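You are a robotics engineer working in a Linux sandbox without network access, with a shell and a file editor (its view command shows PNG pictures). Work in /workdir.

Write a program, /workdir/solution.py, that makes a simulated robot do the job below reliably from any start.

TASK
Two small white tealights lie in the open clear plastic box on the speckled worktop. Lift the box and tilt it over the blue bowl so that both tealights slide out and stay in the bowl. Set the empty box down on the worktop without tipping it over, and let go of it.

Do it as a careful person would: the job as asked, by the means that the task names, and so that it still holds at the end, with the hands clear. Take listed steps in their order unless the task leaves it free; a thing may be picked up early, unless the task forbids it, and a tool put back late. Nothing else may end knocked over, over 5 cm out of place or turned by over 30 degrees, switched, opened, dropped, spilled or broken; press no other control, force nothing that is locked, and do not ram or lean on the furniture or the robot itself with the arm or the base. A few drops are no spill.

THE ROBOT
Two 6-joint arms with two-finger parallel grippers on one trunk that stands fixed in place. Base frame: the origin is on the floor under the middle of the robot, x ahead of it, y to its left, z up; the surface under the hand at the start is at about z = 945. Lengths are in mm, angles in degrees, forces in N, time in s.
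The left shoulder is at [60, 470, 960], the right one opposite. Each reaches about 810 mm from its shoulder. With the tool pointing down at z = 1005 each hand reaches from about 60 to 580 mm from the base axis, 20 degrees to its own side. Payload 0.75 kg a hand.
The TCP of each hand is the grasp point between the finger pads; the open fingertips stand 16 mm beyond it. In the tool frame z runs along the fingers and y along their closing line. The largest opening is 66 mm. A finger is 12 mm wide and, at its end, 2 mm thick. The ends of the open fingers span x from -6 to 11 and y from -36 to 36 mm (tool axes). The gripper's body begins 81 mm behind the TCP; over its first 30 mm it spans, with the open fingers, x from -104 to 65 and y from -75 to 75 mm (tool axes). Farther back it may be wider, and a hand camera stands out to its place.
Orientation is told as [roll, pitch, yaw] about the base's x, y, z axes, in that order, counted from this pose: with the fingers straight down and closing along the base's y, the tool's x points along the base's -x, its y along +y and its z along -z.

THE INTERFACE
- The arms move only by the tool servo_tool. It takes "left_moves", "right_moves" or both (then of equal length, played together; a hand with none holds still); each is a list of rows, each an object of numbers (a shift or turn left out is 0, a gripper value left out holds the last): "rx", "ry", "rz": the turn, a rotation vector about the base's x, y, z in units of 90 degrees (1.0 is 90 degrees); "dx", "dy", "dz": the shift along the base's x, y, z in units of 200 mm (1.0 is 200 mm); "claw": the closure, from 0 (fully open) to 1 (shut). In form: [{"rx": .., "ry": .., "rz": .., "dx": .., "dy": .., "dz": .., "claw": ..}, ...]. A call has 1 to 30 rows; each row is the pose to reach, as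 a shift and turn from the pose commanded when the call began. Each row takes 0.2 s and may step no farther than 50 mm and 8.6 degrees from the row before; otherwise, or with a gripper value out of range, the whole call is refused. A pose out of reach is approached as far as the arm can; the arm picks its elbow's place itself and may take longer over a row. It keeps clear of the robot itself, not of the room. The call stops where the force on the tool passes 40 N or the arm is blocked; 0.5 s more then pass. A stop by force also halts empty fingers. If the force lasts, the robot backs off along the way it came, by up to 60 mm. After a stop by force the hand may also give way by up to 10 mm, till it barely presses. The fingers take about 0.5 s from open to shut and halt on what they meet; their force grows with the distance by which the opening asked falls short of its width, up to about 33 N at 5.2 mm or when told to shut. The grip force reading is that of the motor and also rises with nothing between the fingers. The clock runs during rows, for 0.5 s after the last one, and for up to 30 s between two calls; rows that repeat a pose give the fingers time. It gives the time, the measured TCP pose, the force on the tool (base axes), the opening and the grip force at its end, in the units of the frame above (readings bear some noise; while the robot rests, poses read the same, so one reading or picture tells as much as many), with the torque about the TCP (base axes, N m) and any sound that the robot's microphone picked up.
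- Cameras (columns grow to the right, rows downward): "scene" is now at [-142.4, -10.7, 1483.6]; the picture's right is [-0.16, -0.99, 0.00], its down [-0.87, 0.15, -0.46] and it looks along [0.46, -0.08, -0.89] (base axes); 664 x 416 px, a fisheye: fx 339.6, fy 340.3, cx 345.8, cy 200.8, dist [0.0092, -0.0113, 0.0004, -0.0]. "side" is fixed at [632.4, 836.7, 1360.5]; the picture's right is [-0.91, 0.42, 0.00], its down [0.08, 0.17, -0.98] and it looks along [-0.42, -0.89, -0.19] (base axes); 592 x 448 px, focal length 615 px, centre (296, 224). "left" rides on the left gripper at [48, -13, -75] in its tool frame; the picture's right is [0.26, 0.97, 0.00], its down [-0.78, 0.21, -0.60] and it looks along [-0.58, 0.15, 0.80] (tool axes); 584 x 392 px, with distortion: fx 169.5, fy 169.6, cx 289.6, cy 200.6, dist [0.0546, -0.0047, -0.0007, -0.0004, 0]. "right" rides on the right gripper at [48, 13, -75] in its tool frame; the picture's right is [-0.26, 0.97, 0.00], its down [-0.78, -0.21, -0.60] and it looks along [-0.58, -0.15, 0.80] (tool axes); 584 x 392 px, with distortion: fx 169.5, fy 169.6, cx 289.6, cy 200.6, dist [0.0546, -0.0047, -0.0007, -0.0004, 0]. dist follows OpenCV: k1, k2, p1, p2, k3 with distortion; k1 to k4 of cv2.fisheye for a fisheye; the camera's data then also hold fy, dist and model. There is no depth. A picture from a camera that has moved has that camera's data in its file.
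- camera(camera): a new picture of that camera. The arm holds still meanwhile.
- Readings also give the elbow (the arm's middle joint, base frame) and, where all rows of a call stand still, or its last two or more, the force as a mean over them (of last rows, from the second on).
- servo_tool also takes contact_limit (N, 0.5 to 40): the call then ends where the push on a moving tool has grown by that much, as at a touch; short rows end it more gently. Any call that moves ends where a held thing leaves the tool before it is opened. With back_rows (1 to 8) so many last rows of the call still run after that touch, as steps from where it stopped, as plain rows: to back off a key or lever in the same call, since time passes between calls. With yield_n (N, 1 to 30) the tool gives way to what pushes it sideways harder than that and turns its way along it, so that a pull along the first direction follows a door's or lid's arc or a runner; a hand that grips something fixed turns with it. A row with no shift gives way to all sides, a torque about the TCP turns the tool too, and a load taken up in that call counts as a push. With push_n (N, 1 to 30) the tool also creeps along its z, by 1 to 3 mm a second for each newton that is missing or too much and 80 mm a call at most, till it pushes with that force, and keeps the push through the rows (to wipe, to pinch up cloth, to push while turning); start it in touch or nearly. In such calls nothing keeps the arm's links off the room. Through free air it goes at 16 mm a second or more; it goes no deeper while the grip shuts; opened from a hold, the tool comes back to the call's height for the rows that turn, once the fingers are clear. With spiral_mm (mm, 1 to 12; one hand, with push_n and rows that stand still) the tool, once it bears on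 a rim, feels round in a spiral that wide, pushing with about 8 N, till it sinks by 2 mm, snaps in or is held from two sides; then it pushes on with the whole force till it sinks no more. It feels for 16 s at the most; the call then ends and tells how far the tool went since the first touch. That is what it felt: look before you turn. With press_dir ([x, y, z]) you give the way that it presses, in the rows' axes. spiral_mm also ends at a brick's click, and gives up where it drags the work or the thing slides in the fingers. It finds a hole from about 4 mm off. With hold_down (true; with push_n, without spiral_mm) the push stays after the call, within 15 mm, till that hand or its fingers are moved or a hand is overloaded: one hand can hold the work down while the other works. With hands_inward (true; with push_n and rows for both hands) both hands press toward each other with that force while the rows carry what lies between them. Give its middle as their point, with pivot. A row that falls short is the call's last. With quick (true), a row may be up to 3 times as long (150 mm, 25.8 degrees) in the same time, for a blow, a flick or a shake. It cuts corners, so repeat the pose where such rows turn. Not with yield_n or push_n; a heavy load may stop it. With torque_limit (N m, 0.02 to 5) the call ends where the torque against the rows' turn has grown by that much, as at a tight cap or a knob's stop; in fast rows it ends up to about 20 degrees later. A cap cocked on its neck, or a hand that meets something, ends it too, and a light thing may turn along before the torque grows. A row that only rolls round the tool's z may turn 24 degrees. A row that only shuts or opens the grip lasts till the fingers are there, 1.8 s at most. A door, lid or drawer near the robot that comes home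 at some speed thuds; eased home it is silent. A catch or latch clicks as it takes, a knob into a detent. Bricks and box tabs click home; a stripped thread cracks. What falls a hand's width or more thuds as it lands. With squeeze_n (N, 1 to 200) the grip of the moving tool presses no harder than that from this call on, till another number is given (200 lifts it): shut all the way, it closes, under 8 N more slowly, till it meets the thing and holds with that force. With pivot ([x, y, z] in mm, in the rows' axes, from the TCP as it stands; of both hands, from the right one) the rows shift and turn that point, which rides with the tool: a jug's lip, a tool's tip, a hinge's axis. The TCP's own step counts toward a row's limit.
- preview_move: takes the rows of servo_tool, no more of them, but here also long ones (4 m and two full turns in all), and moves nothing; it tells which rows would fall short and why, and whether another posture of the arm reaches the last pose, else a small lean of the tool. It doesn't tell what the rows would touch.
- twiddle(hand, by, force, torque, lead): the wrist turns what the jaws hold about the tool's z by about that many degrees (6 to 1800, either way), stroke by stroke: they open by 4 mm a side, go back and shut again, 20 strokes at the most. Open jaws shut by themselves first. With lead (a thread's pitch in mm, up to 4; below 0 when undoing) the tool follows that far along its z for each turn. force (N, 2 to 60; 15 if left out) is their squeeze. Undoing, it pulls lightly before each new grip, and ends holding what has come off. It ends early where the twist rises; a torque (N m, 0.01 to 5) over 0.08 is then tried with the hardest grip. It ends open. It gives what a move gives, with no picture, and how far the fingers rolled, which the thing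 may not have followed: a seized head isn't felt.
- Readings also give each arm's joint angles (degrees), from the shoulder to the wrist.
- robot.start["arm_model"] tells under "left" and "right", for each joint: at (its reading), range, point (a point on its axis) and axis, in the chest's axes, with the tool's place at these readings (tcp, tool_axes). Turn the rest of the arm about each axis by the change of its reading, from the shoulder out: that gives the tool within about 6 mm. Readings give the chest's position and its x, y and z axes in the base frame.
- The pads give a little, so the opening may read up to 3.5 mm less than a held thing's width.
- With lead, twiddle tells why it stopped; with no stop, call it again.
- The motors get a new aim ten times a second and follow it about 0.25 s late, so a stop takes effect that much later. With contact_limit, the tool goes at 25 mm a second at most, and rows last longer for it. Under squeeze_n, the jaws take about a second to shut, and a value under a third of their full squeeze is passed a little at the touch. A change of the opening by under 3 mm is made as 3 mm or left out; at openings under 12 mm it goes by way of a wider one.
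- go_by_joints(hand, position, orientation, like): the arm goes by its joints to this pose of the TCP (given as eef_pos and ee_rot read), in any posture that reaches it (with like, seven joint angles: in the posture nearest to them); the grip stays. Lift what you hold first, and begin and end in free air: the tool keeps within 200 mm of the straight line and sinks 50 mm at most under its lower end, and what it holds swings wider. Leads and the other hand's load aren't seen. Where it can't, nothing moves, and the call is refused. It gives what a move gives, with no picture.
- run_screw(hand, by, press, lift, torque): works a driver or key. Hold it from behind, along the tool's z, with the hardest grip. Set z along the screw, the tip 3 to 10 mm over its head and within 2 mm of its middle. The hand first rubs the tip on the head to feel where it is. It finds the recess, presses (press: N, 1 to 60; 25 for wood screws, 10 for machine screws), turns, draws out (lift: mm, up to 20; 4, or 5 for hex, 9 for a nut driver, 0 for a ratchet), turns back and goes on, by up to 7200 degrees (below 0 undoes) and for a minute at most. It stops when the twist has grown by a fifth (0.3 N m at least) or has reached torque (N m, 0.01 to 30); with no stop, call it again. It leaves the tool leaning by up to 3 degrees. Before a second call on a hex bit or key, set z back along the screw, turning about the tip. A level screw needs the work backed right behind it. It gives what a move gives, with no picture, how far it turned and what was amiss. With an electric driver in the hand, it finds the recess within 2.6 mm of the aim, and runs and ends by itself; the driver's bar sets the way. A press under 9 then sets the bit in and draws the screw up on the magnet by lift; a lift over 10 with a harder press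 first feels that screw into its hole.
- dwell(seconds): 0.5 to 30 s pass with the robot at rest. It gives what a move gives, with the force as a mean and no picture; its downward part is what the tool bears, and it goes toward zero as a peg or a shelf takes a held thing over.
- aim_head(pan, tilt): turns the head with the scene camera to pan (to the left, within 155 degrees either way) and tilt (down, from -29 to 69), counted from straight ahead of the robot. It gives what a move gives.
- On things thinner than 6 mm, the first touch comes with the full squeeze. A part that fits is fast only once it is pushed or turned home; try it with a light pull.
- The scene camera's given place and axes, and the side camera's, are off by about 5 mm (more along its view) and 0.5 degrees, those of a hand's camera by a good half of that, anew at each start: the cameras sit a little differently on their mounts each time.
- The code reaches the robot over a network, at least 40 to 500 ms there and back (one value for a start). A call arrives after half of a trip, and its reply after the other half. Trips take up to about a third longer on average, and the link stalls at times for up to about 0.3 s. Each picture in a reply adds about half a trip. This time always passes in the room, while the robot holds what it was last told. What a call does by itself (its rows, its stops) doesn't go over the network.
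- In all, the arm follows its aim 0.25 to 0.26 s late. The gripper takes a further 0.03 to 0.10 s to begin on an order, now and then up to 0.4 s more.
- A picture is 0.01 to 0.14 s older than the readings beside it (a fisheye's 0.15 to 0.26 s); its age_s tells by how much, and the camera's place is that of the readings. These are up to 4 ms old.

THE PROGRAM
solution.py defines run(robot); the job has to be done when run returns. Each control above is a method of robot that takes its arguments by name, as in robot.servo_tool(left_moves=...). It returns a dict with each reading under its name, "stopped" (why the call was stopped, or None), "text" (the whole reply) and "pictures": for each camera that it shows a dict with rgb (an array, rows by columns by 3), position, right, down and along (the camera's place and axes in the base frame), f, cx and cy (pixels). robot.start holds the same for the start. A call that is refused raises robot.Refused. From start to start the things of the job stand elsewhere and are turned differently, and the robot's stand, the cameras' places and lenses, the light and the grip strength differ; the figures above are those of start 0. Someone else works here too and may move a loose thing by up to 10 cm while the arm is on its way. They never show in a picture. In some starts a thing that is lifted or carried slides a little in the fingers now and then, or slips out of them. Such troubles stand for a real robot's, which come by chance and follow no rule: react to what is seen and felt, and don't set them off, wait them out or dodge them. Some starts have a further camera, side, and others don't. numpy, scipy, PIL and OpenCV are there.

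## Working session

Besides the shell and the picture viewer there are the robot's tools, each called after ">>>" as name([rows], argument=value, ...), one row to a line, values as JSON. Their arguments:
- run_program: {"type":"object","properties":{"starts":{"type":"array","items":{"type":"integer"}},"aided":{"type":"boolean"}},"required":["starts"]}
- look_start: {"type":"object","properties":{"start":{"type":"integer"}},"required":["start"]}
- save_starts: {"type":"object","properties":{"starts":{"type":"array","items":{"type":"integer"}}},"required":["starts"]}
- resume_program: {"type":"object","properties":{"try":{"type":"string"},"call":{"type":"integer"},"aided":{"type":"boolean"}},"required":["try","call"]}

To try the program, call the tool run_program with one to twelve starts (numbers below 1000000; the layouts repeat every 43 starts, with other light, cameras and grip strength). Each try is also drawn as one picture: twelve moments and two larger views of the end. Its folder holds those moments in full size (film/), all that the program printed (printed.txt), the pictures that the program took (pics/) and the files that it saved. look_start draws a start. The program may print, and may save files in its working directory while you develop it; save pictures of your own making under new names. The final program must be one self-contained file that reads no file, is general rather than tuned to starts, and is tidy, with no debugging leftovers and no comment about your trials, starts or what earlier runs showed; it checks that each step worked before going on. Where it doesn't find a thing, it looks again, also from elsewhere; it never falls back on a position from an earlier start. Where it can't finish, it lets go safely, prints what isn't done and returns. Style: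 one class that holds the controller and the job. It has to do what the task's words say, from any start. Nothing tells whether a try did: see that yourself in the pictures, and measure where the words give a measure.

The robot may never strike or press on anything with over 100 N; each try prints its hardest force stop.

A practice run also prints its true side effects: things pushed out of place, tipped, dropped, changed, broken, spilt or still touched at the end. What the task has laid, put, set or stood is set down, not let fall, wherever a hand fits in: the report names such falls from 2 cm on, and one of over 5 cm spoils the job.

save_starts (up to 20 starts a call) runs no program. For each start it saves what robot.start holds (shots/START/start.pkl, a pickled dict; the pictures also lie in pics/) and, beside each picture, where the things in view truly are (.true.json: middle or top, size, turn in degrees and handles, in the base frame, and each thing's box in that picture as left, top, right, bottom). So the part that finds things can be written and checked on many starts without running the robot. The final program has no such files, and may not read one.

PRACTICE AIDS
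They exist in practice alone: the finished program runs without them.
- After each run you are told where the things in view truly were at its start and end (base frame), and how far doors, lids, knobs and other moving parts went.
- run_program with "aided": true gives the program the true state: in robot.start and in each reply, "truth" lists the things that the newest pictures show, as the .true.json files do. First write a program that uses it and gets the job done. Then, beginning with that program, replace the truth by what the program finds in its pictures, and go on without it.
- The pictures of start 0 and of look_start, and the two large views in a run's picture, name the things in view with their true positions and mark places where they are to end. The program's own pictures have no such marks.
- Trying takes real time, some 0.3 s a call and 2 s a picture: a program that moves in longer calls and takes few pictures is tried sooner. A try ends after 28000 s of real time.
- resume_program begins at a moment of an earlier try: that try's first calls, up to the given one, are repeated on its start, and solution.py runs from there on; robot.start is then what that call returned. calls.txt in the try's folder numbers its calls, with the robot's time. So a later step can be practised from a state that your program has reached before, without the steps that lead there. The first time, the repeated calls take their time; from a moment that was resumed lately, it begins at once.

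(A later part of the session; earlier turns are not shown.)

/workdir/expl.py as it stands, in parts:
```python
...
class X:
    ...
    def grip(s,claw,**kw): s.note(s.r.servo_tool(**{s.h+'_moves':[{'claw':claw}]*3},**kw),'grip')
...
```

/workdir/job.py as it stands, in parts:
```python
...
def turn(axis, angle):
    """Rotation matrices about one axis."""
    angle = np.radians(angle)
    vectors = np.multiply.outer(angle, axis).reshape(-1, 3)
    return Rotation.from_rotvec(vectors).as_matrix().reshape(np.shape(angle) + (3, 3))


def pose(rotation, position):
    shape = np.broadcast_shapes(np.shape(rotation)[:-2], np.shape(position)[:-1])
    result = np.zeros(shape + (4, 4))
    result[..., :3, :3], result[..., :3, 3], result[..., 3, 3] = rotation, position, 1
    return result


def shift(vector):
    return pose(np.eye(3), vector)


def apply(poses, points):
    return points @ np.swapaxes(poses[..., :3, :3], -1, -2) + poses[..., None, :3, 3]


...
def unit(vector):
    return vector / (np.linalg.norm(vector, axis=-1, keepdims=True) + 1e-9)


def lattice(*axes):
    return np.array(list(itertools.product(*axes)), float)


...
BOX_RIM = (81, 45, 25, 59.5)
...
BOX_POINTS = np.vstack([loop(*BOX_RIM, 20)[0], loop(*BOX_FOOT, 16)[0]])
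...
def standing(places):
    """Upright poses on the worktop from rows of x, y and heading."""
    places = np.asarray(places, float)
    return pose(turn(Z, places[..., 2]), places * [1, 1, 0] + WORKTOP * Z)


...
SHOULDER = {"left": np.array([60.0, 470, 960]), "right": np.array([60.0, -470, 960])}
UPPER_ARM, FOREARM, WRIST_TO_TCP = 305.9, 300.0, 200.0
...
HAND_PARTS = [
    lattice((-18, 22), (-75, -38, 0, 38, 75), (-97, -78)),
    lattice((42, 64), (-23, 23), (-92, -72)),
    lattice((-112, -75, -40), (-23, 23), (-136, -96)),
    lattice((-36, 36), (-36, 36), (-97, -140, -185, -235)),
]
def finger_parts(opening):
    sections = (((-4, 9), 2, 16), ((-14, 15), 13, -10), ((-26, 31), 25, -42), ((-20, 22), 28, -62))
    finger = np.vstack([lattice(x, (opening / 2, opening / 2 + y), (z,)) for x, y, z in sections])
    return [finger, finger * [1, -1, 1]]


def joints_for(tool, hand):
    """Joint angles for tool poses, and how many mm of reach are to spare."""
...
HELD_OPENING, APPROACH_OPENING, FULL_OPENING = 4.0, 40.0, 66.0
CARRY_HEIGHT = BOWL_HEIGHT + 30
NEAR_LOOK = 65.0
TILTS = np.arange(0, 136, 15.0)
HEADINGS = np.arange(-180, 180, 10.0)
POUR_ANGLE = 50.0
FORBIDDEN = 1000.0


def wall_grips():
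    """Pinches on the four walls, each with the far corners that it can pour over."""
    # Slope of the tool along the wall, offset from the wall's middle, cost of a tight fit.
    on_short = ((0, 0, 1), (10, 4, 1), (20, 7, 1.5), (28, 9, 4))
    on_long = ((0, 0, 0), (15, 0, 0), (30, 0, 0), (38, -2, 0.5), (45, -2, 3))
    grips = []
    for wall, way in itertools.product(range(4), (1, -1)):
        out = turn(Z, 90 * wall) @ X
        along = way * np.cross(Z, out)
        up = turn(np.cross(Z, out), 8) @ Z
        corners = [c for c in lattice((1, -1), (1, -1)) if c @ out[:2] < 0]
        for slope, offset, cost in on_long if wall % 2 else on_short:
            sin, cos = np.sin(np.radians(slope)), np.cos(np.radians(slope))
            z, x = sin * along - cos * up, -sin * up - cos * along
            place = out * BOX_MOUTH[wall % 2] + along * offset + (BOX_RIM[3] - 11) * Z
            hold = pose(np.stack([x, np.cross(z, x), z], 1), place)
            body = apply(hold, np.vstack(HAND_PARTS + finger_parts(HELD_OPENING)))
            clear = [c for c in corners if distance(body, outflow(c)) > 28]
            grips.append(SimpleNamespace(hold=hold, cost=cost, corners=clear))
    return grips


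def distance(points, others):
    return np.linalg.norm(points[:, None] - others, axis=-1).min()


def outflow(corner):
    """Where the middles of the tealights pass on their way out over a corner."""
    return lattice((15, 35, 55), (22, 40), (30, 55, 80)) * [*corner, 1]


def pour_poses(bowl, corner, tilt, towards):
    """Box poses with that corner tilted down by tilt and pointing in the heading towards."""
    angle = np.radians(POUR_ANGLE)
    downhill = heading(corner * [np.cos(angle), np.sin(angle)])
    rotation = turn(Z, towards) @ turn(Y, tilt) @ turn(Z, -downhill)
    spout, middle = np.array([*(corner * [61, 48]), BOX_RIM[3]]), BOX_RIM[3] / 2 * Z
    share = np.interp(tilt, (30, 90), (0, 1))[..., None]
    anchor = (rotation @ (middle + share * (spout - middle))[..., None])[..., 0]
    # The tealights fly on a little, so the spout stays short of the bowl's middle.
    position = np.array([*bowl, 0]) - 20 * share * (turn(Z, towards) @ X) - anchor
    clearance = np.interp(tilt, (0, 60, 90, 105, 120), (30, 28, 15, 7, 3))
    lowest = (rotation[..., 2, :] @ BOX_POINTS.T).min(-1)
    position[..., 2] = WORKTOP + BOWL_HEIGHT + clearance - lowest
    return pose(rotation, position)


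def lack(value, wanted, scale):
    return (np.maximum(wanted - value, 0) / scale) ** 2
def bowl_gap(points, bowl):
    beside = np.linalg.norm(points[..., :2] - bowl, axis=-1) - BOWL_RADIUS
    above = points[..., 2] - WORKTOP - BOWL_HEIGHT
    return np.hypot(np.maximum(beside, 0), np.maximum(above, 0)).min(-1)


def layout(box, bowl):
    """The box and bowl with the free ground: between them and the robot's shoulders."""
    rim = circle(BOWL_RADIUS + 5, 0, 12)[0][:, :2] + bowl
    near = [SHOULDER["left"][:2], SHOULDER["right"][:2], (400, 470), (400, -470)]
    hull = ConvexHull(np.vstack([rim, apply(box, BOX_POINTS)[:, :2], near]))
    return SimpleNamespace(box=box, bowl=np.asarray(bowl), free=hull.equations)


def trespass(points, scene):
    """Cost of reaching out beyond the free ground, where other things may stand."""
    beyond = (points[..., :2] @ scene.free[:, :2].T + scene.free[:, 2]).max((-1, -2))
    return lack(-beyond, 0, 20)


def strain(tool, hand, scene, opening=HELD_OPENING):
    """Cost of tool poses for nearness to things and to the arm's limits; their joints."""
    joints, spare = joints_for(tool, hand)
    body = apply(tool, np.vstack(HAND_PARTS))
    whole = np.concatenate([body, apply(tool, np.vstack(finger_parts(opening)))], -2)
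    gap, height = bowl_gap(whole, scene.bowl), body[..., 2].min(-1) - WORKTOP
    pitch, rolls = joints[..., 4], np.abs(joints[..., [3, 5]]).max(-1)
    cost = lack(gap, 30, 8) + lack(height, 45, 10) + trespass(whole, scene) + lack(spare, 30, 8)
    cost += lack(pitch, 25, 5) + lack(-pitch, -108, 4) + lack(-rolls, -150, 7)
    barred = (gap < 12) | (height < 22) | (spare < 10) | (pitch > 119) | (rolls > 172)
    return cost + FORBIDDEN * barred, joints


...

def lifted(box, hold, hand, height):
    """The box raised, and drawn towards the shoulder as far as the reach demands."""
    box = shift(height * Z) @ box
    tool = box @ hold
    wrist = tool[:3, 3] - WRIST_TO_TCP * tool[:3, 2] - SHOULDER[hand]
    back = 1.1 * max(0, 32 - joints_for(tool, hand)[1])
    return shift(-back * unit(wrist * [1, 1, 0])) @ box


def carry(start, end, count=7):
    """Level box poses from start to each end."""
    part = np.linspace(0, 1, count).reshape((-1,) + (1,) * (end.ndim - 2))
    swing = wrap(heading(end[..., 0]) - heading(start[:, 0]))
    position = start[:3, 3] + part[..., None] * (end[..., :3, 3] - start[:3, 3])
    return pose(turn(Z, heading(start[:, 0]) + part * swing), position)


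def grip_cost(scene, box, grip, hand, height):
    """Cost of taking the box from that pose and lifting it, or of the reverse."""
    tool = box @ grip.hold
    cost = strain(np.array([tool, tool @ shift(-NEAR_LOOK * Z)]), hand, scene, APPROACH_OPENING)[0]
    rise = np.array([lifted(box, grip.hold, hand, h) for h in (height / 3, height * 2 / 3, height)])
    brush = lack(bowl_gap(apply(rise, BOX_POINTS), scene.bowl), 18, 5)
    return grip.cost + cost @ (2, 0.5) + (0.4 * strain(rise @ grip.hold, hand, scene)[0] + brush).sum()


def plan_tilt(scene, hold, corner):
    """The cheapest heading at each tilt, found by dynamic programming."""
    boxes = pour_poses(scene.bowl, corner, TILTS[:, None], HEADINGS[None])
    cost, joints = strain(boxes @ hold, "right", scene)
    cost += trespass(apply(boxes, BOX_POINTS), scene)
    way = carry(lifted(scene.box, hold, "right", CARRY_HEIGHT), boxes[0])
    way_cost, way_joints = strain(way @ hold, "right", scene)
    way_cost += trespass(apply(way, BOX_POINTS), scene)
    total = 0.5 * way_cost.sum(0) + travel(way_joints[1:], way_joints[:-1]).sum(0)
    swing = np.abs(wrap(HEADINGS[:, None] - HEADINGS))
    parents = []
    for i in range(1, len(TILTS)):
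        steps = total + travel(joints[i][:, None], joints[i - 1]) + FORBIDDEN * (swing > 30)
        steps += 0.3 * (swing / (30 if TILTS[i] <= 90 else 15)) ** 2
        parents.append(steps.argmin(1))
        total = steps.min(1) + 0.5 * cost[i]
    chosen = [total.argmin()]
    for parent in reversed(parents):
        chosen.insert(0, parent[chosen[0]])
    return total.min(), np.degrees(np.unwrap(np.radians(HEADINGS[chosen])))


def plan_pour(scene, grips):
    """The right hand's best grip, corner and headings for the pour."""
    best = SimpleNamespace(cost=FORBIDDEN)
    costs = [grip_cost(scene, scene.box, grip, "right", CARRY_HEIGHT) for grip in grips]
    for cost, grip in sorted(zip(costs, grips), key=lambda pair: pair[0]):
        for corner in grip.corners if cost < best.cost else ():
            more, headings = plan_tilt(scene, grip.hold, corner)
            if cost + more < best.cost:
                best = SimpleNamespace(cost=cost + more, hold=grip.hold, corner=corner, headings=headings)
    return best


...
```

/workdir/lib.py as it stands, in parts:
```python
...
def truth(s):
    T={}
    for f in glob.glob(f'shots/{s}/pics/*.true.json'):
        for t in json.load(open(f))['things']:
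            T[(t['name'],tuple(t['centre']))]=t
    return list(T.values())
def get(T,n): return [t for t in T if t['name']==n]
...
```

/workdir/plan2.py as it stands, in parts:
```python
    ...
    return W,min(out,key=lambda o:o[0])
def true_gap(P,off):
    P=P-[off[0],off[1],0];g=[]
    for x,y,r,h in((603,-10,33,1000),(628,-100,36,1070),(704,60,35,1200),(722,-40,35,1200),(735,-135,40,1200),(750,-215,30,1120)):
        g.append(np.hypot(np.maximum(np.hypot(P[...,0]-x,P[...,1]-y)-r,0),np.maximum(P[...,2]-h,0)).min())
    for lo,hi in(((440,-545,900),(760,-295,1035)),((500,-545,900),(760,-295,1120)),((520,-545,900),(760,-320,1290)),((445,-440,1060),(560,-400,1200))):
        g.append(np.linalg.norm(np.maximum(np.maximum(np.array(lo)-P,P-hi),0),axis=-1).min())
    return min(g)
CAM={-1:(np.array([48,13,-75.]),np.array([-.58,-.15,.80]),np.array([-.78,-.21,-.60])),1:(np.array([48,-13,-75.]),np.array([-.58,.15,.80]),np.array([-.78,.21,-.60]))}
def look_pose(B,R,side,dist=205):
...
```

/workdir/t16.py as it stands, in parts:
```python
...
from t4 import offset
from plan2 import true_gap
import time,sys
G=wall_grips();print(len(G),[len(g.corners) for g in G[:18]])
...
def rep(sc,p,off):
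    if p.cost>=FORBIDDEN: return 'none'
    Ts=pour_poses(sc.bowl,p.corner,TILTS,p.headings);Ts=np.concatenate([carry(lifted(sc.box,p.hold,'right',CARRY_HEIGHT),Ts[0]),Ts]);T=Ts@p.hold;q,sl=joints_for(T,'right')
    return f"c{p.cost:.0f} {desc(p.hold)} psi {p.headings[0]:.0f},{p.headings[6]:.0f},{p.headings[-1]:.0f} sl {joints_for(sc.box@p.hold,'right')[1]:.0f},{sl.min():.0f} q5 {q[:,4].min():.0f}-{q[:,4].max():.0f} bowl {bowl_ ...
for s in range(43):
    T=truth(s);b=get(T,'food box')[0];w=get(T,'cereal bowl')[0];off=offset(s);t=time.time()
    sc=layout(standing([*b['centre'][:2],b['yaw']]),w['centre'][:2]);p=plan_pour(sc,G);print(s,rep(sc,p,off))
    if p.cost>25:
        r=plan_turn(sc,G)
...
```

View /workdir/v/m1.png

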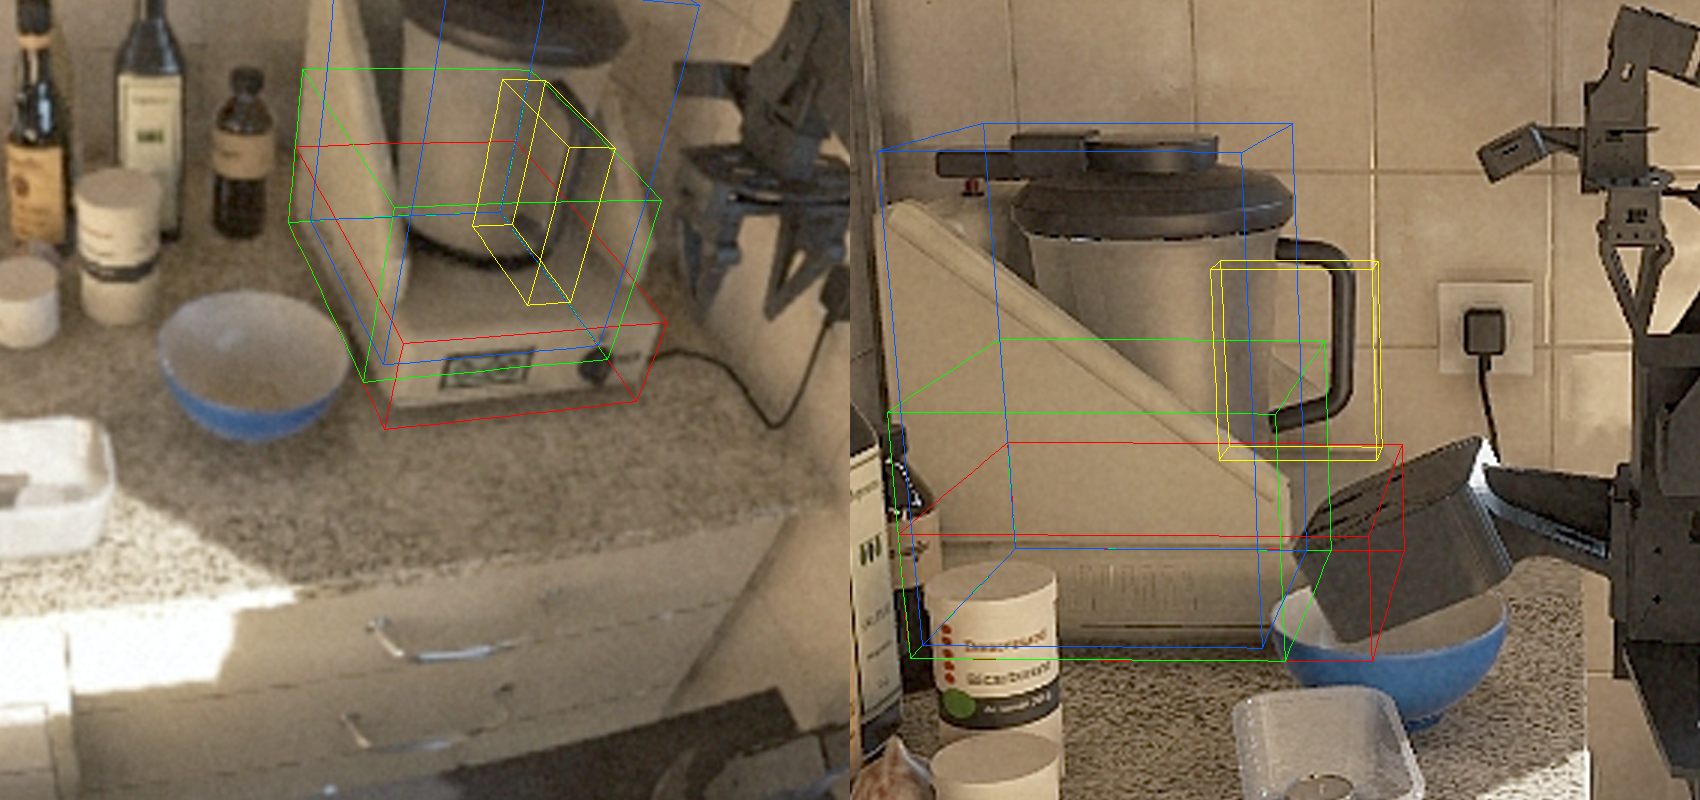

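```bash
cd /workdir && python3 - <<'E'
import re
s=open('job.py').read()
a=s.index('def lifted(');b=s.index('def carry(')
s=s[:a]+'''def within_reach(box, hold, hand):
    """Box poses drawn towards the shoulder as far as the arm's reach demands."""
    tool = box @ hold
    wrist = tool[..., :3, 3] - WRIST_TO_TCP * tool[..., :3, 2] - SHOULDER[hand]
    level = wrist * [1, 1, 0]
    reach = np.sqrt(np.maximum((UPPER_ARM + FOREARM - 32) ** 2 - wrist[..., 2] ** 2, 0))
    excess = np.maximum(np.linalg.norm(level, axis=-1) - reach, 0)
    return shift(-excess[..., None] * unit(level)) @ box


def lifted(box, hold, hand, height):
    return within_reach(shift(height * Z) @ box, hold, hand)


'''+s[b:]
s=s.replace('def pour_poses(bowl, corner, tilt, towards):','def pour_poses(bowl, hold, corner, tilt, towards):')
s=s.replace('''    return pose(rotation, position)


def lack''','''    box = pose(rotation, position)
    return np.where((tilt < SPILL_TILT)[..., None, None], within_reach(box, hold, "right"), box)


def lack''')
s=s.replace('POUR_ANGLE = 50.0\n','POUR_ANGLE = 50.0\nSPILL_TILT = 85.0\n')
s=s.replace('pour_poses(scene.bowl, corner,','pour_poses(scene.bowl, hold, corner,')
s=s.replace('''(400, 470), (400, -470)]''','''(NEAR_STRIP, SHOULDER["left"][1])]''').replace('FORBIDDEN = 1000.0\n','NEAR_STRIP = 400.0\nFORBIDDEN = 1000.0\n')
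s=s.replace('''.max((-1, -2))
    return lack(-beyond, 0, 20)''','''.max(-1)
    return lack(-np.minimum(beyond, points[..., 0] - NEAR_STRIP).max(-1), 0, 16)''')
s=s.replace('''    cost += trespass(apply(boxes, BOX_POINTS), scene)
''','''    cost += trespass(apply(boxes, BOX_POINTS), scene)
    cost += lack(-np.linalg.norm(boxes[..., :2, 3] - scene.bowl, axis=-1), -70, 40)
''')
open('job.py','w').write(s)
s=open('t16.py').read().replace('pour_poses(sc.bowl,p.corner','pour_poses(sc.bowl,p.hold,p.corner').replace('from plan2 import true_gap\n','''def true_gap(P,off):
    P=P-[off[0],off[1],0];g=[]
    for x,y,r,h in((603,-10,35,1000),(628,-100,37,1068),(704,60,39,1200),(722,-40,33,1200),(735,-135,40,1200),(750,-215,30,1120),(595,-420,100,1290),(662,-25,28,1001)):
        g.append(np.hypot(np.maximum(np.hypot(P[...,0]-x,P[...,1]-y)-r,0),np.maximum(P[...,2]-h,0)).min())
    for lo,hi in [((440,-545,900),(760,-295,1032)),((448,-435,1070),(560,-405,1218))]+[((492+k*25,-545,900),(760,-295,1095+k*17)) for k in range(10)]:
        g.append(np.linalg.norm(np.maximum(np.maximum(np.array(lo)-P,P-hi),0),axis=-1).min())
    return min(g)
''').replace("print(s,rep(sc,p,off))","print(s,rep(sc,p,off))").replace('if p.cost>25','if p.cost>40')
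open('t16.py','w').write(s)
E
time python3 t16.py 2>&1 | grep -v Warn | tail -n +3
```

```text
0 c5 L38 psi 60,130,130 sl 87,43 q5 52-105 bowl 35,31 true 187,101,60
1 c554 S28 psi -180,-190,-200 sl 29,23 q5 56-117 bowl 29,30 true 108,113,63
    turn c0 L30 [0. 0.] -60 true 213,133 -> c22 L45 psi -20,-100,-100 sl 114,72 q5 19-75 bowl 45,38 true 196,57,77 2s
2 none
    turn c4 L30 [-40.   0.] 25 true 111,36 -> c6 L38 psi 40,100,110 sl 27,32 q5 59-110 bowl 33,31 true 123,109,52 1s
3 c531 S20 psi 80,140,170 sl 18,32 q5 80-117 bowl 23,25 true 155,152,109
    turn c22 L38 [0. 0.] 34 true 126,49 -> c25 L45 psi -60,-90,-100 sl 37,32 q5 23-91 bowl 32,38 true 137,56,93 1s
4 c7 L45 psi 40,110,110 sl 58,32 q5 54-99 bowl 98,38 true 174,59,24
5 c43 L45 psi -20,-110,-120 sl 70,32 q5 16-78 bowl 17,38 true 147,84,76
    turn c1 L30 [-20.   0.] -30 true 201,130 -> c23 L38 psi 40,100,110 sl 34,32 q5 49-107 bowl 24,31 true 112,108,57 2s
6 c16 L38 psi 40,130,130 sl 48,32 q5 57-93 bowl 22,31 true 142,76,39
7 c5 L38 psi 40,110,120 sl 122,56 q5 61-107 bowl 56,31 true 186,105,67
8 c53 L45 psi -60,-100,-110 sl 29,32 q5 23-81 bowl 58,38 true 198,80,94
    no turn
9 c11 L38 psi 30,110,110 sl 96,32 q5 59-104 bowl 18,31 true 143,85,44
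10 c9 L45 psi 30,110,110 sl 66,32 q5 57-94 bowl 107,38 true 155,49,15
11 c7 L38 psi 40,100,110 sl 51,32 q5 49-110 bowl 24,31 true 88,63,30
12 c57 L45 psi -30,-110,-110 sl 27,32 q5 12-84 bowl 23,38 true 103,0,53
    turn c0 L30 [0. 0.] -38 true 162,87 -> c28 L45 psi 40,110,110 sl 13,32 q5 41-100 bowl 17,38 true 62,69,41 2s
13 c56 L45 psi -30,-110,-120 sl 60,32 q5 25-80 bowl 73,38 true 198,27,51
    turn c1 L30 [0. 0.] -8 true 202,171 -> c56 L45 psi -30,-110,-120 sl 66,32 q5 25-80 bowl 78,38 true 209,27,51 2s
14 c5 L38 psi 50,110,120 sl 94,33 q5 57-109 bowl 30,31 true 211,118,71
15 c8 L45 psi 40,120,120 sl 45,32 q5 56-94 bowl 85,38 true 183,69,41
16 c6 L38 psi 40,110,120 sl 39,32 q5 66-109 bowl 24,31 true 168,141,93
17 c517 L45 psi 30,110,110 sl 18,32 q5 65-102 bowl 88,38 true 174,72,40
    turn c1 L30 [0. 0.] -69 true 174,95 -> c26 L38 psi 40,110,110 sl 14,32 q5 51-106 bowl 16,31 true 81,72,40 2s
18 c560 L38 psi -40,-110,-120 sl 25,32 q5 25-98 bowl 18,32 true 147,94,87
    turn c1 L30 [0. 0.] -56 true 198,128 -> c29 L45 psi -10,-100,-110 sl 120,75 q5 27-74 bowl 25,38 true 198,108,97 2s
19 c7 L45 psi 40,110,110 sl 51,32 q5 56-101 bowl 84,38 true 187,72,45
20 c5 L38 psi 40,110,120 sl 32,32 q5 62-108 bowl 67,31 true 182,105,58
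21 none
    turn c0 L30 [0. 0.] -55 true 180,113 -> c55 L45 psi -40,-110,-120 sl 86,32 q5 25-80 bowl 69,38 true 185,22,37 1s
22 c10 L45 psi 40,120,120 sl 79,32 q5 57-95 bowl 21,38 true 123,77,51
23 c10 L45 psi -60,-100,-100 sl 182,102 q5 25-80 bowl 63,38 true 221,32,65
24 none
    turn c23 L38 [-40.   0.] -49 true 152,76 -> c56 L45 psi -60,-110,-120 sl 63,32 q5 28-80 bowl 53,38 true 191,52,40 1s
25 c6 L38 psi 40,120,120 sl 39,32 q5 63-106 bowl 38,31 true 115,94,68
26 c534 L15 psi 70,170,170 sl 26,32 q5 66-115 bowl 37,10 true 133,75,29
    turn c5 L30 [-40.   0.] -41 true 146,92 -> c38 L45 psi -60,-100,-110 sl 132,50 q5 25-83 bowl 48,38 true 188,37,38 1s
27 none
    turn c13 L38 [-40.   0.] -46 true 150,72 -> c39 L45 psi -70,-110,-120 sl 42,32 q5 21-85 bowl 102,38 true 181,107,39 1s
28 c48 L45 psi -70,-100,-110 sl 39,32 q5 24-89 bowl 69,38 true 183,51,65
    turn c4 L38 [-20. -20.] -8 true 183,101 -> c48 L45 psi -70,-100,-110 sl 47,32 q5 24-89 bowl 71,38 true 197,51,65 1s
29 c593 S28 psi -20,-100,-130 sl 29,32 q5 17-107 bowl 96,29 true 151,0,14
    turn c4 L30 [-40.   0.] -88 true 123,45 -> c29 L45 psi -60,-100,-110 sl 125,52 q5 21-84 bowl 56,38 true 168,10,38 2s
30 c5 L38 psi 30,100,110 sl 116,40 q5 64-108 bowl 81,31 true 190,75,47
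31 none
    turn c6 L38 [-40. -20.] -22 true 165,100 -> c56 L38 psi -40,-110,-120 sl 38,32 q5 21-85 bowl 45,32 true 192,47,65 1s
32 c56 L45 psi -60,-110,-120 sl 64,32 q5 28-80 bowl 48,38 true 191,52,40
    turn c6 L38 [-20.   0.] -2 true 168,141 -> c56 L45 psi -60,-110,-120 sl 79,32 q5 28-80 bowl 63,38 true 211,52,40 1s
33 c5 L38 psi 50,110,120 sl 67,32 q5 52-105 bowl 36,31 true 122,85,34
34 c40 L45 psi -20,-110,-120 sl 68,32 q5 28-76 bowl 34,38 true 61,32,41
35 c7 L38 psi 40,110,110 sl 103,32 q5 59-106 bowl 25,31 true 151,62,22
36 c35 L38 psi -40,-100,-110 sl 63,32 q5 12-88 bowl 17,32 true 95,5,49
37 c7 L38 psi 40,120,120 sl 85,32 q5 61-100 bowl 39,31 true 169,81,51
38 c57 L45 psi -40,-110,-120 sl 29,32 q5 25-80 bowl 84,38 true 178,7,44
    no turn
39 c524 S20 psi 60,130,150 sl 36,32 q5 82-118 bowl 25,25 true 147,95,37
    no turn
40 c527 L15 psi 80,170,170 sl 88,39 q5 72-112 bowl 40,10 true 178,72,31
    turn c1 L30 [0. 0.] -65 true 162,135 -> c16 L45 psi -60,-100,-100 sl 162,77 q5 21-82 bowl 58,38 true 210,15,38 2s
41 c562 S28 psi 10,160,160 sl 15,32 q5 65-108 bowl 35,30 true 73,89,52
    turn c0 L30 [0. 0.] -52 true 163,83 -> c21 L45 psi -20,-100,-110 sl 87,46 q5 20-75 bowl 41,38 true 150,66,71 1s
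42 c18 L45 psi -70,-100,-100 sl 26,32 q5 15-91 bowl 63,38 true 141,68,83
real	0m34.769s
user	0m33.094s
sys	0m1.642s
```

```bash
cd /workdir && cat > t17.py <<'E'
from job import *
from lib import truth,get
import sys
G=wall_grips();HO=np.vstack(HAND_PARTS+finger_parts(40))
def desc(H): return f"{'L' if abs(H[1,3])>abs(H[0,3]) else 'S'}{np.degrees(np.arccos(min(1,-H[2,2]/.99027))):.0f}"
for s in map(int,sys.argv[1:]):
    T=truth(s);b=get(T,'food box')[0];w=get(T,'cereal bowl')[0]
    sc=layout(standing([*b['centre'][:2],b['yaw']]),w['centre'][:2]);print(s)
    cs=[grip_cost(sc,sc.box,g,'right',CARRY_HEIGHT) for g in G]
    for i in np.argsort(cs)[:5]:
        g=G[i];t=sc.box@g.hold;q,sp=joints_for(np.array([t,t@shift(-NEAR_LOOK*Z)]),'right')
        print('  ',desc(g.hold),f'{cs[i]:.0f}',sp.round(),q[0].round(),f'gap {bowl_gap(apply(t,HO),sc.bowl):.0f}',[round(plan_tilt(sc,g.hold,c)[0]) for c in g.corners])
E
python3 t17.py 39 17 3 26 40 18 1 41
```

```text
39
   S20 3 [36. 28.] [ 42.  36.  51.  10.  74. -52.] gap 25 [521, 1060]
   S28 13 [53. 51.] [ 39.  33.  60.  19.  65. -58.] gap 13 [632, 1071]
   S10 532 [15. -0.] [ 44.  43.  37.   2.  87. -47.] gap 38 [520, 1044]
   L30 2031 [42. 46.] [ 41.  36.  54. -15.  62.  46.] gap 0 [511, 1592]
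   L38 2532 [64. 74.] [ 43.  32.  64. -25.  52.  55.] gap 0 [6, 1600]
17
   S28 4 [33. 37.] [62. 39. 49. -8. 64.  0.] gap 123 [1073, 629]
   L38 513 [16.  1.] [ 64.  47.  38. -38.  90.  94.] gap 89 [1603, 6]
   L45 513 [18.  3.] [ 66.  48.  39. -45.  90.  97.] gap 88 [4]
   L30 516 [14. -2.] [ 62.  46.  36. -30.  90.  91.] gap 85 [1596, 512]
   S20 2525 [7. 1.] [62. 49. 28. -8. 83. -1.] gap 130 [1060, 521]
3
   S20 15 [18. 13.] [ 53.  43.  39.   6.  77. -39.] gap 23 [1062, 516]
   S28 2016 [38. 41.] [ 51.  37.  52.  13.  64. -43.] gap 10 [1075, 580]
   L30 2026 [24. 25.] [ 53.  42.  44. -20.  71.  58.] gap 2 [1590, 508]
   L38 2027 [41. 48.] [ 55.  38.  54. -30.  62.  66.] gap 1 [1597, 4]
   L45 2031 [55. 66.] [ 57.  36.  60. -40.  57.  74.] gap 1 [3]
26
   L15 5 [26. 14.] [ 47.  39.  45.   8.  81. -57.] gap 37 [1605, 529]
   L30 9 [55. 51.] [ 42.  33.  60.  24.  67. -68.] gap 13 [1637, 548]
   L38 2019 [70. 70.] [ 40.  31.  67.  35.  62. -77.] gap 6 [1649, 40]
   L45 2032 [81. 85.] [ 38.  30.  71.  44.  59. -85.] gap 0 [36]
   S28 2044 [71. 72.] [43. 28. 67. -9. 57. 36.] gap 0 [530, 1077]
40
   L0 0 [66. 42.] [ 60.  27.  65.  -4.  81. 119.] gap 72 [1059, 1053]
   L0 0 [66. 42.] [ 60.  27.  65.  -4.  81. -61.] gap 65 [1063, 1051]
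   L15 0 [88. 71.] [ 54.  22.  74.  11.  71. -71.] gap 40 [1592, 527]
   L15 2 [44. 14.] [ 65.  33.  55. -17.  93. 124.] gap 96 [529, 1079]
   S28 4 [37. 30.] [ 70.  37.  52. -24.  74.  40.] gap 126 [534, 1077]
18
   S28 4 [26. 28.] [ 60.  41.  45. -15.  69.  16.] gap 115 [1078, 583]
   S20 49 [17. 10.] [38. 43. 38. 10. 79. -5.] gap 23 [1067, 514]
   L15 508 [22.  3.] [ 43.  41.  42.  15.  89. -91.] gap 38 [528, 1600]
   L30 511 [24.  6.] [ 38.  42.  44.  31.  90. -97.] gap 23 [541, 1628]
   L0 512 [18. -2.] [ 49.  41.  40.  -1.  91. -85.] gap 49 [1050, 1069]
1
   S28 4 [30. 32.] [ 66.  40.  47. -13.  67.  11.] gap 130 [1077, 578]
   S28 30 [29. 31.] [ 45.  40.  47.  13.  67. -11.] gap 29 [1079, 524]
   L0 520 [13. -7.] [ 56.  44.  35.   0.  93. -90.] gap 63 [1050, 1065]
   L0 520 [13. -7.] [56. 44. 35.  0. 93. 90.] gap 67 [1053, 1057]
   L15 521 [13. -8.] [ 61.  45.  35. -16.  94.  94.] gap 77 [1077, 528]
41
   S28 36 [15. 20.] [42. 45. 37.  8. 70. -0.] gap 35 [1079, 526]
   L30 2561 [ -3. -19.] [ 43.  59.  11.  31. 101. -85.] gap 35 [533, 1619]
   L15 2570 [ -8. -25.] [ 47.  57.  11.  15. 102. -83.] gap 52 [526, 1592]
   S28 2574 [-13. -10.] [ 63.  59.  11. -15.  85.  15.] gap 132 [1077, 577]
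   L38 2578 [ -2. -16.] [ 40.  61.  11.  39. 100. -87.] gap 24 [22, 1630]
```

```bash
cd /workdir && python3 - <<'E'
s=open('job.py').read()
s=s.replace('''        corners = [c for c in lattice((1, -1), (1, -1)) if c @ out[:2] < 0]
''','''        away = [d for d in DOWNHILLS if turn(Z, d) @ X @ out < 0]
''').replace('''            clear = [c for c in corners if distance(body, outflow(c)) > 28]
            grips.append(SimpleNamespace(hold=hold, cost=cost, corners=clear))''','''            clear = [d for d in away if distance(body, outflow(d)) > 28]
            grips.append(SimpleNamespace(hold=hold, cost=cost, downhills=clear))''')
s=s.replace('POUR_ANGLE = 50.0\n','DOWNHILLS = (25, 52, 128, 155, -25, -52, -128, -155)\n')
a=s.index('def outflow(');b=s.index('    share = np.interp')
s=s[:a]+'''def outflow(downhill):
    """Where the middles of the tealights pass on their way out over a corner."""
    return lattice((15, 35, 55), (22, 40), (30, 55, 80)) * np.sign(turn(Z, downhill) @ X + Z)


def pour_poses(bowl, hold, downhill, tilt, towards):
    """Box poses with the box's direction downhill tilted down and in the heading towards."""
    rotation = turn(Z, towards) @ turn(Y, tilt) @ turn(Z, -downhill)
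    slope = turn(Z, downhill) @ X
    pair = np.array([42, 26, BOX_RIM[3]]) * np.sign(slope + Z)
    spout = pair + slope * ((BOX_POINTS - pair) @ slope).max()
    middle = BOX_RIM[3] / 2 * Z
'''+s[b:]
s=s.replace('def plan_tilt(scene, hold, corner)','def plan_tilt(scene, hold, downhill)').replace('hold, corner, TILTS','hold, downhill, TILTS').replace('for corner in grip.corners','for downhill in grip.downhills').replace('grip.hold, corner)','grip.hold, downhill)').replace('corner=corner','downhill=downhill')
s=s.replace('lack(pitch, 25, 5)','lack(pitch, 22, 5)').replace('.max(-1), 0, 16)','.max(-1), 0, 16)')
s=s.replace('lack(height, 45, 10) + trespass(whole, scene)','lack(height, 45, 10) + 2 * trespass(whole, scene)')
s=s.replace('TILTS = np.arange(0, 136, 15.0)','TILTS = np.array([0.0, 15, 30, 45, 60, 75, 90, 105, 118, 130])')
s=s.replace('grip.cost + cost @ (2, 0.5)','grip.cost + cost @ (2, 0.5)').replace('NEAR_LOOK = 65.0','NEAR_LOOK = 60.0')
s=s.replace('''    cost = strain(np.array([tool, tool @ shift(-NEAR_LOOK * Z)]), hand, scene, APPROACH_OPENING)[0]
''','''    cost = strain(np.array([tool, near_look(tool, hand)]), hand, scene, APPROACH_OPENING)[0]
''').replace('def carry(','''def near_look(tool, hand):
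    """The tool pose just before a grip, with the fingertips still above the rim."""
    return within_reach(tool @ shift(-NEAR_LOOK * Z), np.eye(4), hand)


def carry(''')
open('job.py','w').write(s)
s=open('t16.py').read().replace('p.corner','p.downhill').replace('g.corners','g.downhills').replace("{desc(p.hold)} psi","{desc(p.hold)} d{abs((p.downhill+90)%180-90)} psi").replace('if p.cost>40','if p.cost>60')
open('t16.py','w').write(s)
E
time python3 t16.py 2>&1 | grep -v Warn | tail -n +3
```

```text
0 c3 L38 d52 psi 50,110,120 sl 87,43 q5 59-109 bowl 35,32 true 187,103,55
1 c18 L30 d52 psi 20,130,130 sl 11,32 q5 79-108 bowl 88,22 true 214,113,56
2 none
    turn c4 L38 [-40.   0.] 25 true 111,36 -> c4 L38 d52 psi 40,100,110 sl 27,32 q5 60-108 bowl 33,32 true 123,110,52 1s
3 c25 S20 d52 psi 80,140,160 sl 18,32 q5 79-116 bowl 23,27 true 155,154,109
4 c5 L38 d52 psi 30,110,110 sl 50,31 q5 68-102 bowl 95,32 true 175,59,24
5 c13 L30 d25 psi 50,130,140 sl 48,32 q5 65-116 bowl 37,38 true 159,116,57
6 c14 L38 d52 psi 40,130,130 sl 48,32 q5 57-93 bowl 22,32 true 142,71,40
7 c3 L38 d52 psi 40,110,120 sl 122,59 q5 62-104 bowl 56,32 true 186,106,67
8 c90 L45 d52 psi -60,-100,-110 sl 29,32 q5 21-82 bowl 58,40 true 198,86,89
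    no turn
9 c9 L38 d52 psi 30,100,100 sl 96,32 q5 59-108 bowl 18,32 true 143,86,42
10 c8 L45 d52 psi 30,110,110 sl 66,32 q5 59-94 bowl 107,38 true 155,50,17
11 c6 L38 d52 psi 40,100,110 sl 51,32 q5 50-108 bowl 24,32 true 88,64,33
12 c25 L30 d25 psi 40,140,140 sl 12,32 q5 65-116 bowl 42,38 true 119,56,25
13 c31 S20 d25 psi -160,-200,-210 sl 16,22 q5 51-117 bowl 44,37 true 173,109,34
14 c4 L38 d52 psi 40,110,120 sl 94,36 q5 65-108 bowl 30,32 true 211,122,71
15 c6 L38 d52 psi 20,120,120 sl 42,32 q5 78-102 bowl 86,32 true 184,66,33
16 c4 L38 d52 psi 50,110,120 sl 39,32 q5 60-108 bowl 24,32 true 168,138,93
17 c10 L38 d52 psi 40,110,110 sl 16,32 q5 62-105 bowl 89,32 true 175,73,41
18 c19 L30 d25 psi 50,130,150 sl 24,32 q5 64-116 bowl 23,38 true 158,134,80
19 c5 L38 d52 psi 40,110,110 sl 47,30 q5 62-104 bowl 85,32 true 188,70,38
20 c4 L38 d52 psi 40,110,120 sl 32,32 q5 64-107 bowl 67,32 true 182,106,59
21 none
    turn c0 L30 [0. 0.] -55 true 180,113 -> c16 S10 d25 psi -180,-200,-210 sl 20,26 q5 59-113 bowl 37,33 true 139,83,31 1s
22 c9 L38 d52 psi 40,120,120 sl 65,32 q5 63-102 bowl 21,32 true 124,75,44
23 c6 S20 d52 psi -60,-90,-90 sl 124,72 q5 76-108 bowl 47,28 true 208,51,65
24 none
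    turn c22 L38 [-40.   0.] -49 true 152,76 -> c22 L30 d25 psi 40,140,140 sl 19,28 q5 69-116 bowl 68,38 true 188,80,23 1s
25 c4 L38 d52 psi 40,110,120 sl 39,32 q5 65-106 bowl 38,32 true 115,95,66
26 c22 L30 d25 psi 50,130,150 sl 55,32 q5 64-116 bowl 13,38 true 126,76,23
27 none
    turn c13 L38 [-40. -20.] -46 true 150,72 -> c23 S28 d25 psi 0,110,110 sl 19,32 q5 83-111 bowl 57,41 true 176,103,51 1s
28 c18 S20 d52 psi 60,130,150 sl 40,32 q5 80-118 bowl 28,27 true 189,117,58
29 c29 L30 d52 psi 20,120,120 sl 11,32 q5 79-109 bowl 54,22 true 123,73,41
30 c4 L38 d52 psi 30,100,110 sl 116,44 q5 66-106 bowl 81,32 true 190,76,47
31 none
    turn c6 L38 [-40. -20.] -22 true 165,100 -> c28 L30 d25 psi 40,150,140 sl 13,32 q5 68-116 bowl 55,38 true 191,90,43 1s
32 c20 L30 d25 psi 40,140,140 sl 22,28 q5 69-116 bowl 64,38 true 189,80,23
33 c4 L38 d52 psi 40,100,110 sl 67,32 q5 55-110 bowl 36,32 true 122,89,35
34 c14 L30 d25 psi 30,120,130 sl 44,32 q5 61-116 bowl 51,38 true 72,55,22
35 c5 L38 d52 psi 40,110,110 sl 103,32 q5 60-104 bowl 25,32 true 151,62,29
36 c13 L30 d25 psi 60,140,150 sl 45,32 q5 66-116 bowl 32,38 true 101,74,40
37 c4 L38 d52 psi 40,110,110 sl 85,32 q5 63-105 bowl 39,32 true 169,82,52
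38 c93 L45 d52 psi -40,-110,-120 sl 29,32 q5 22-78 bowl 84,40 true 178,11,39
    no turn
39 c21 S20 d52 psi 60,130,150 sl 36,32 q5 81-117 bowl 25,27 true 147,108,36
40 c12 L30 d52 psi 20,130,130 sl 23,32 q5 79-113 bowl 95,22 true 208,77,36
41 c72 S28 d52 psi -40,-100,-100 sl 15,32 q5 65-119 bowl 35,34 true 73,92,68
    turn c0 L30 [0. 0.] -52 true 163,83 -> c13 L30 d25 psi 60,140,150 sl 43,32 q5 65-115 bowl 61,38 true 154,115,49 1s
42 c15 S20 d52 psi 80,140,160 sl 37,32 q5 82-115 bowl 23,27 true 150,141,78
real	0m17.731s
user	0m16.441s
sys	0m1.448s
```

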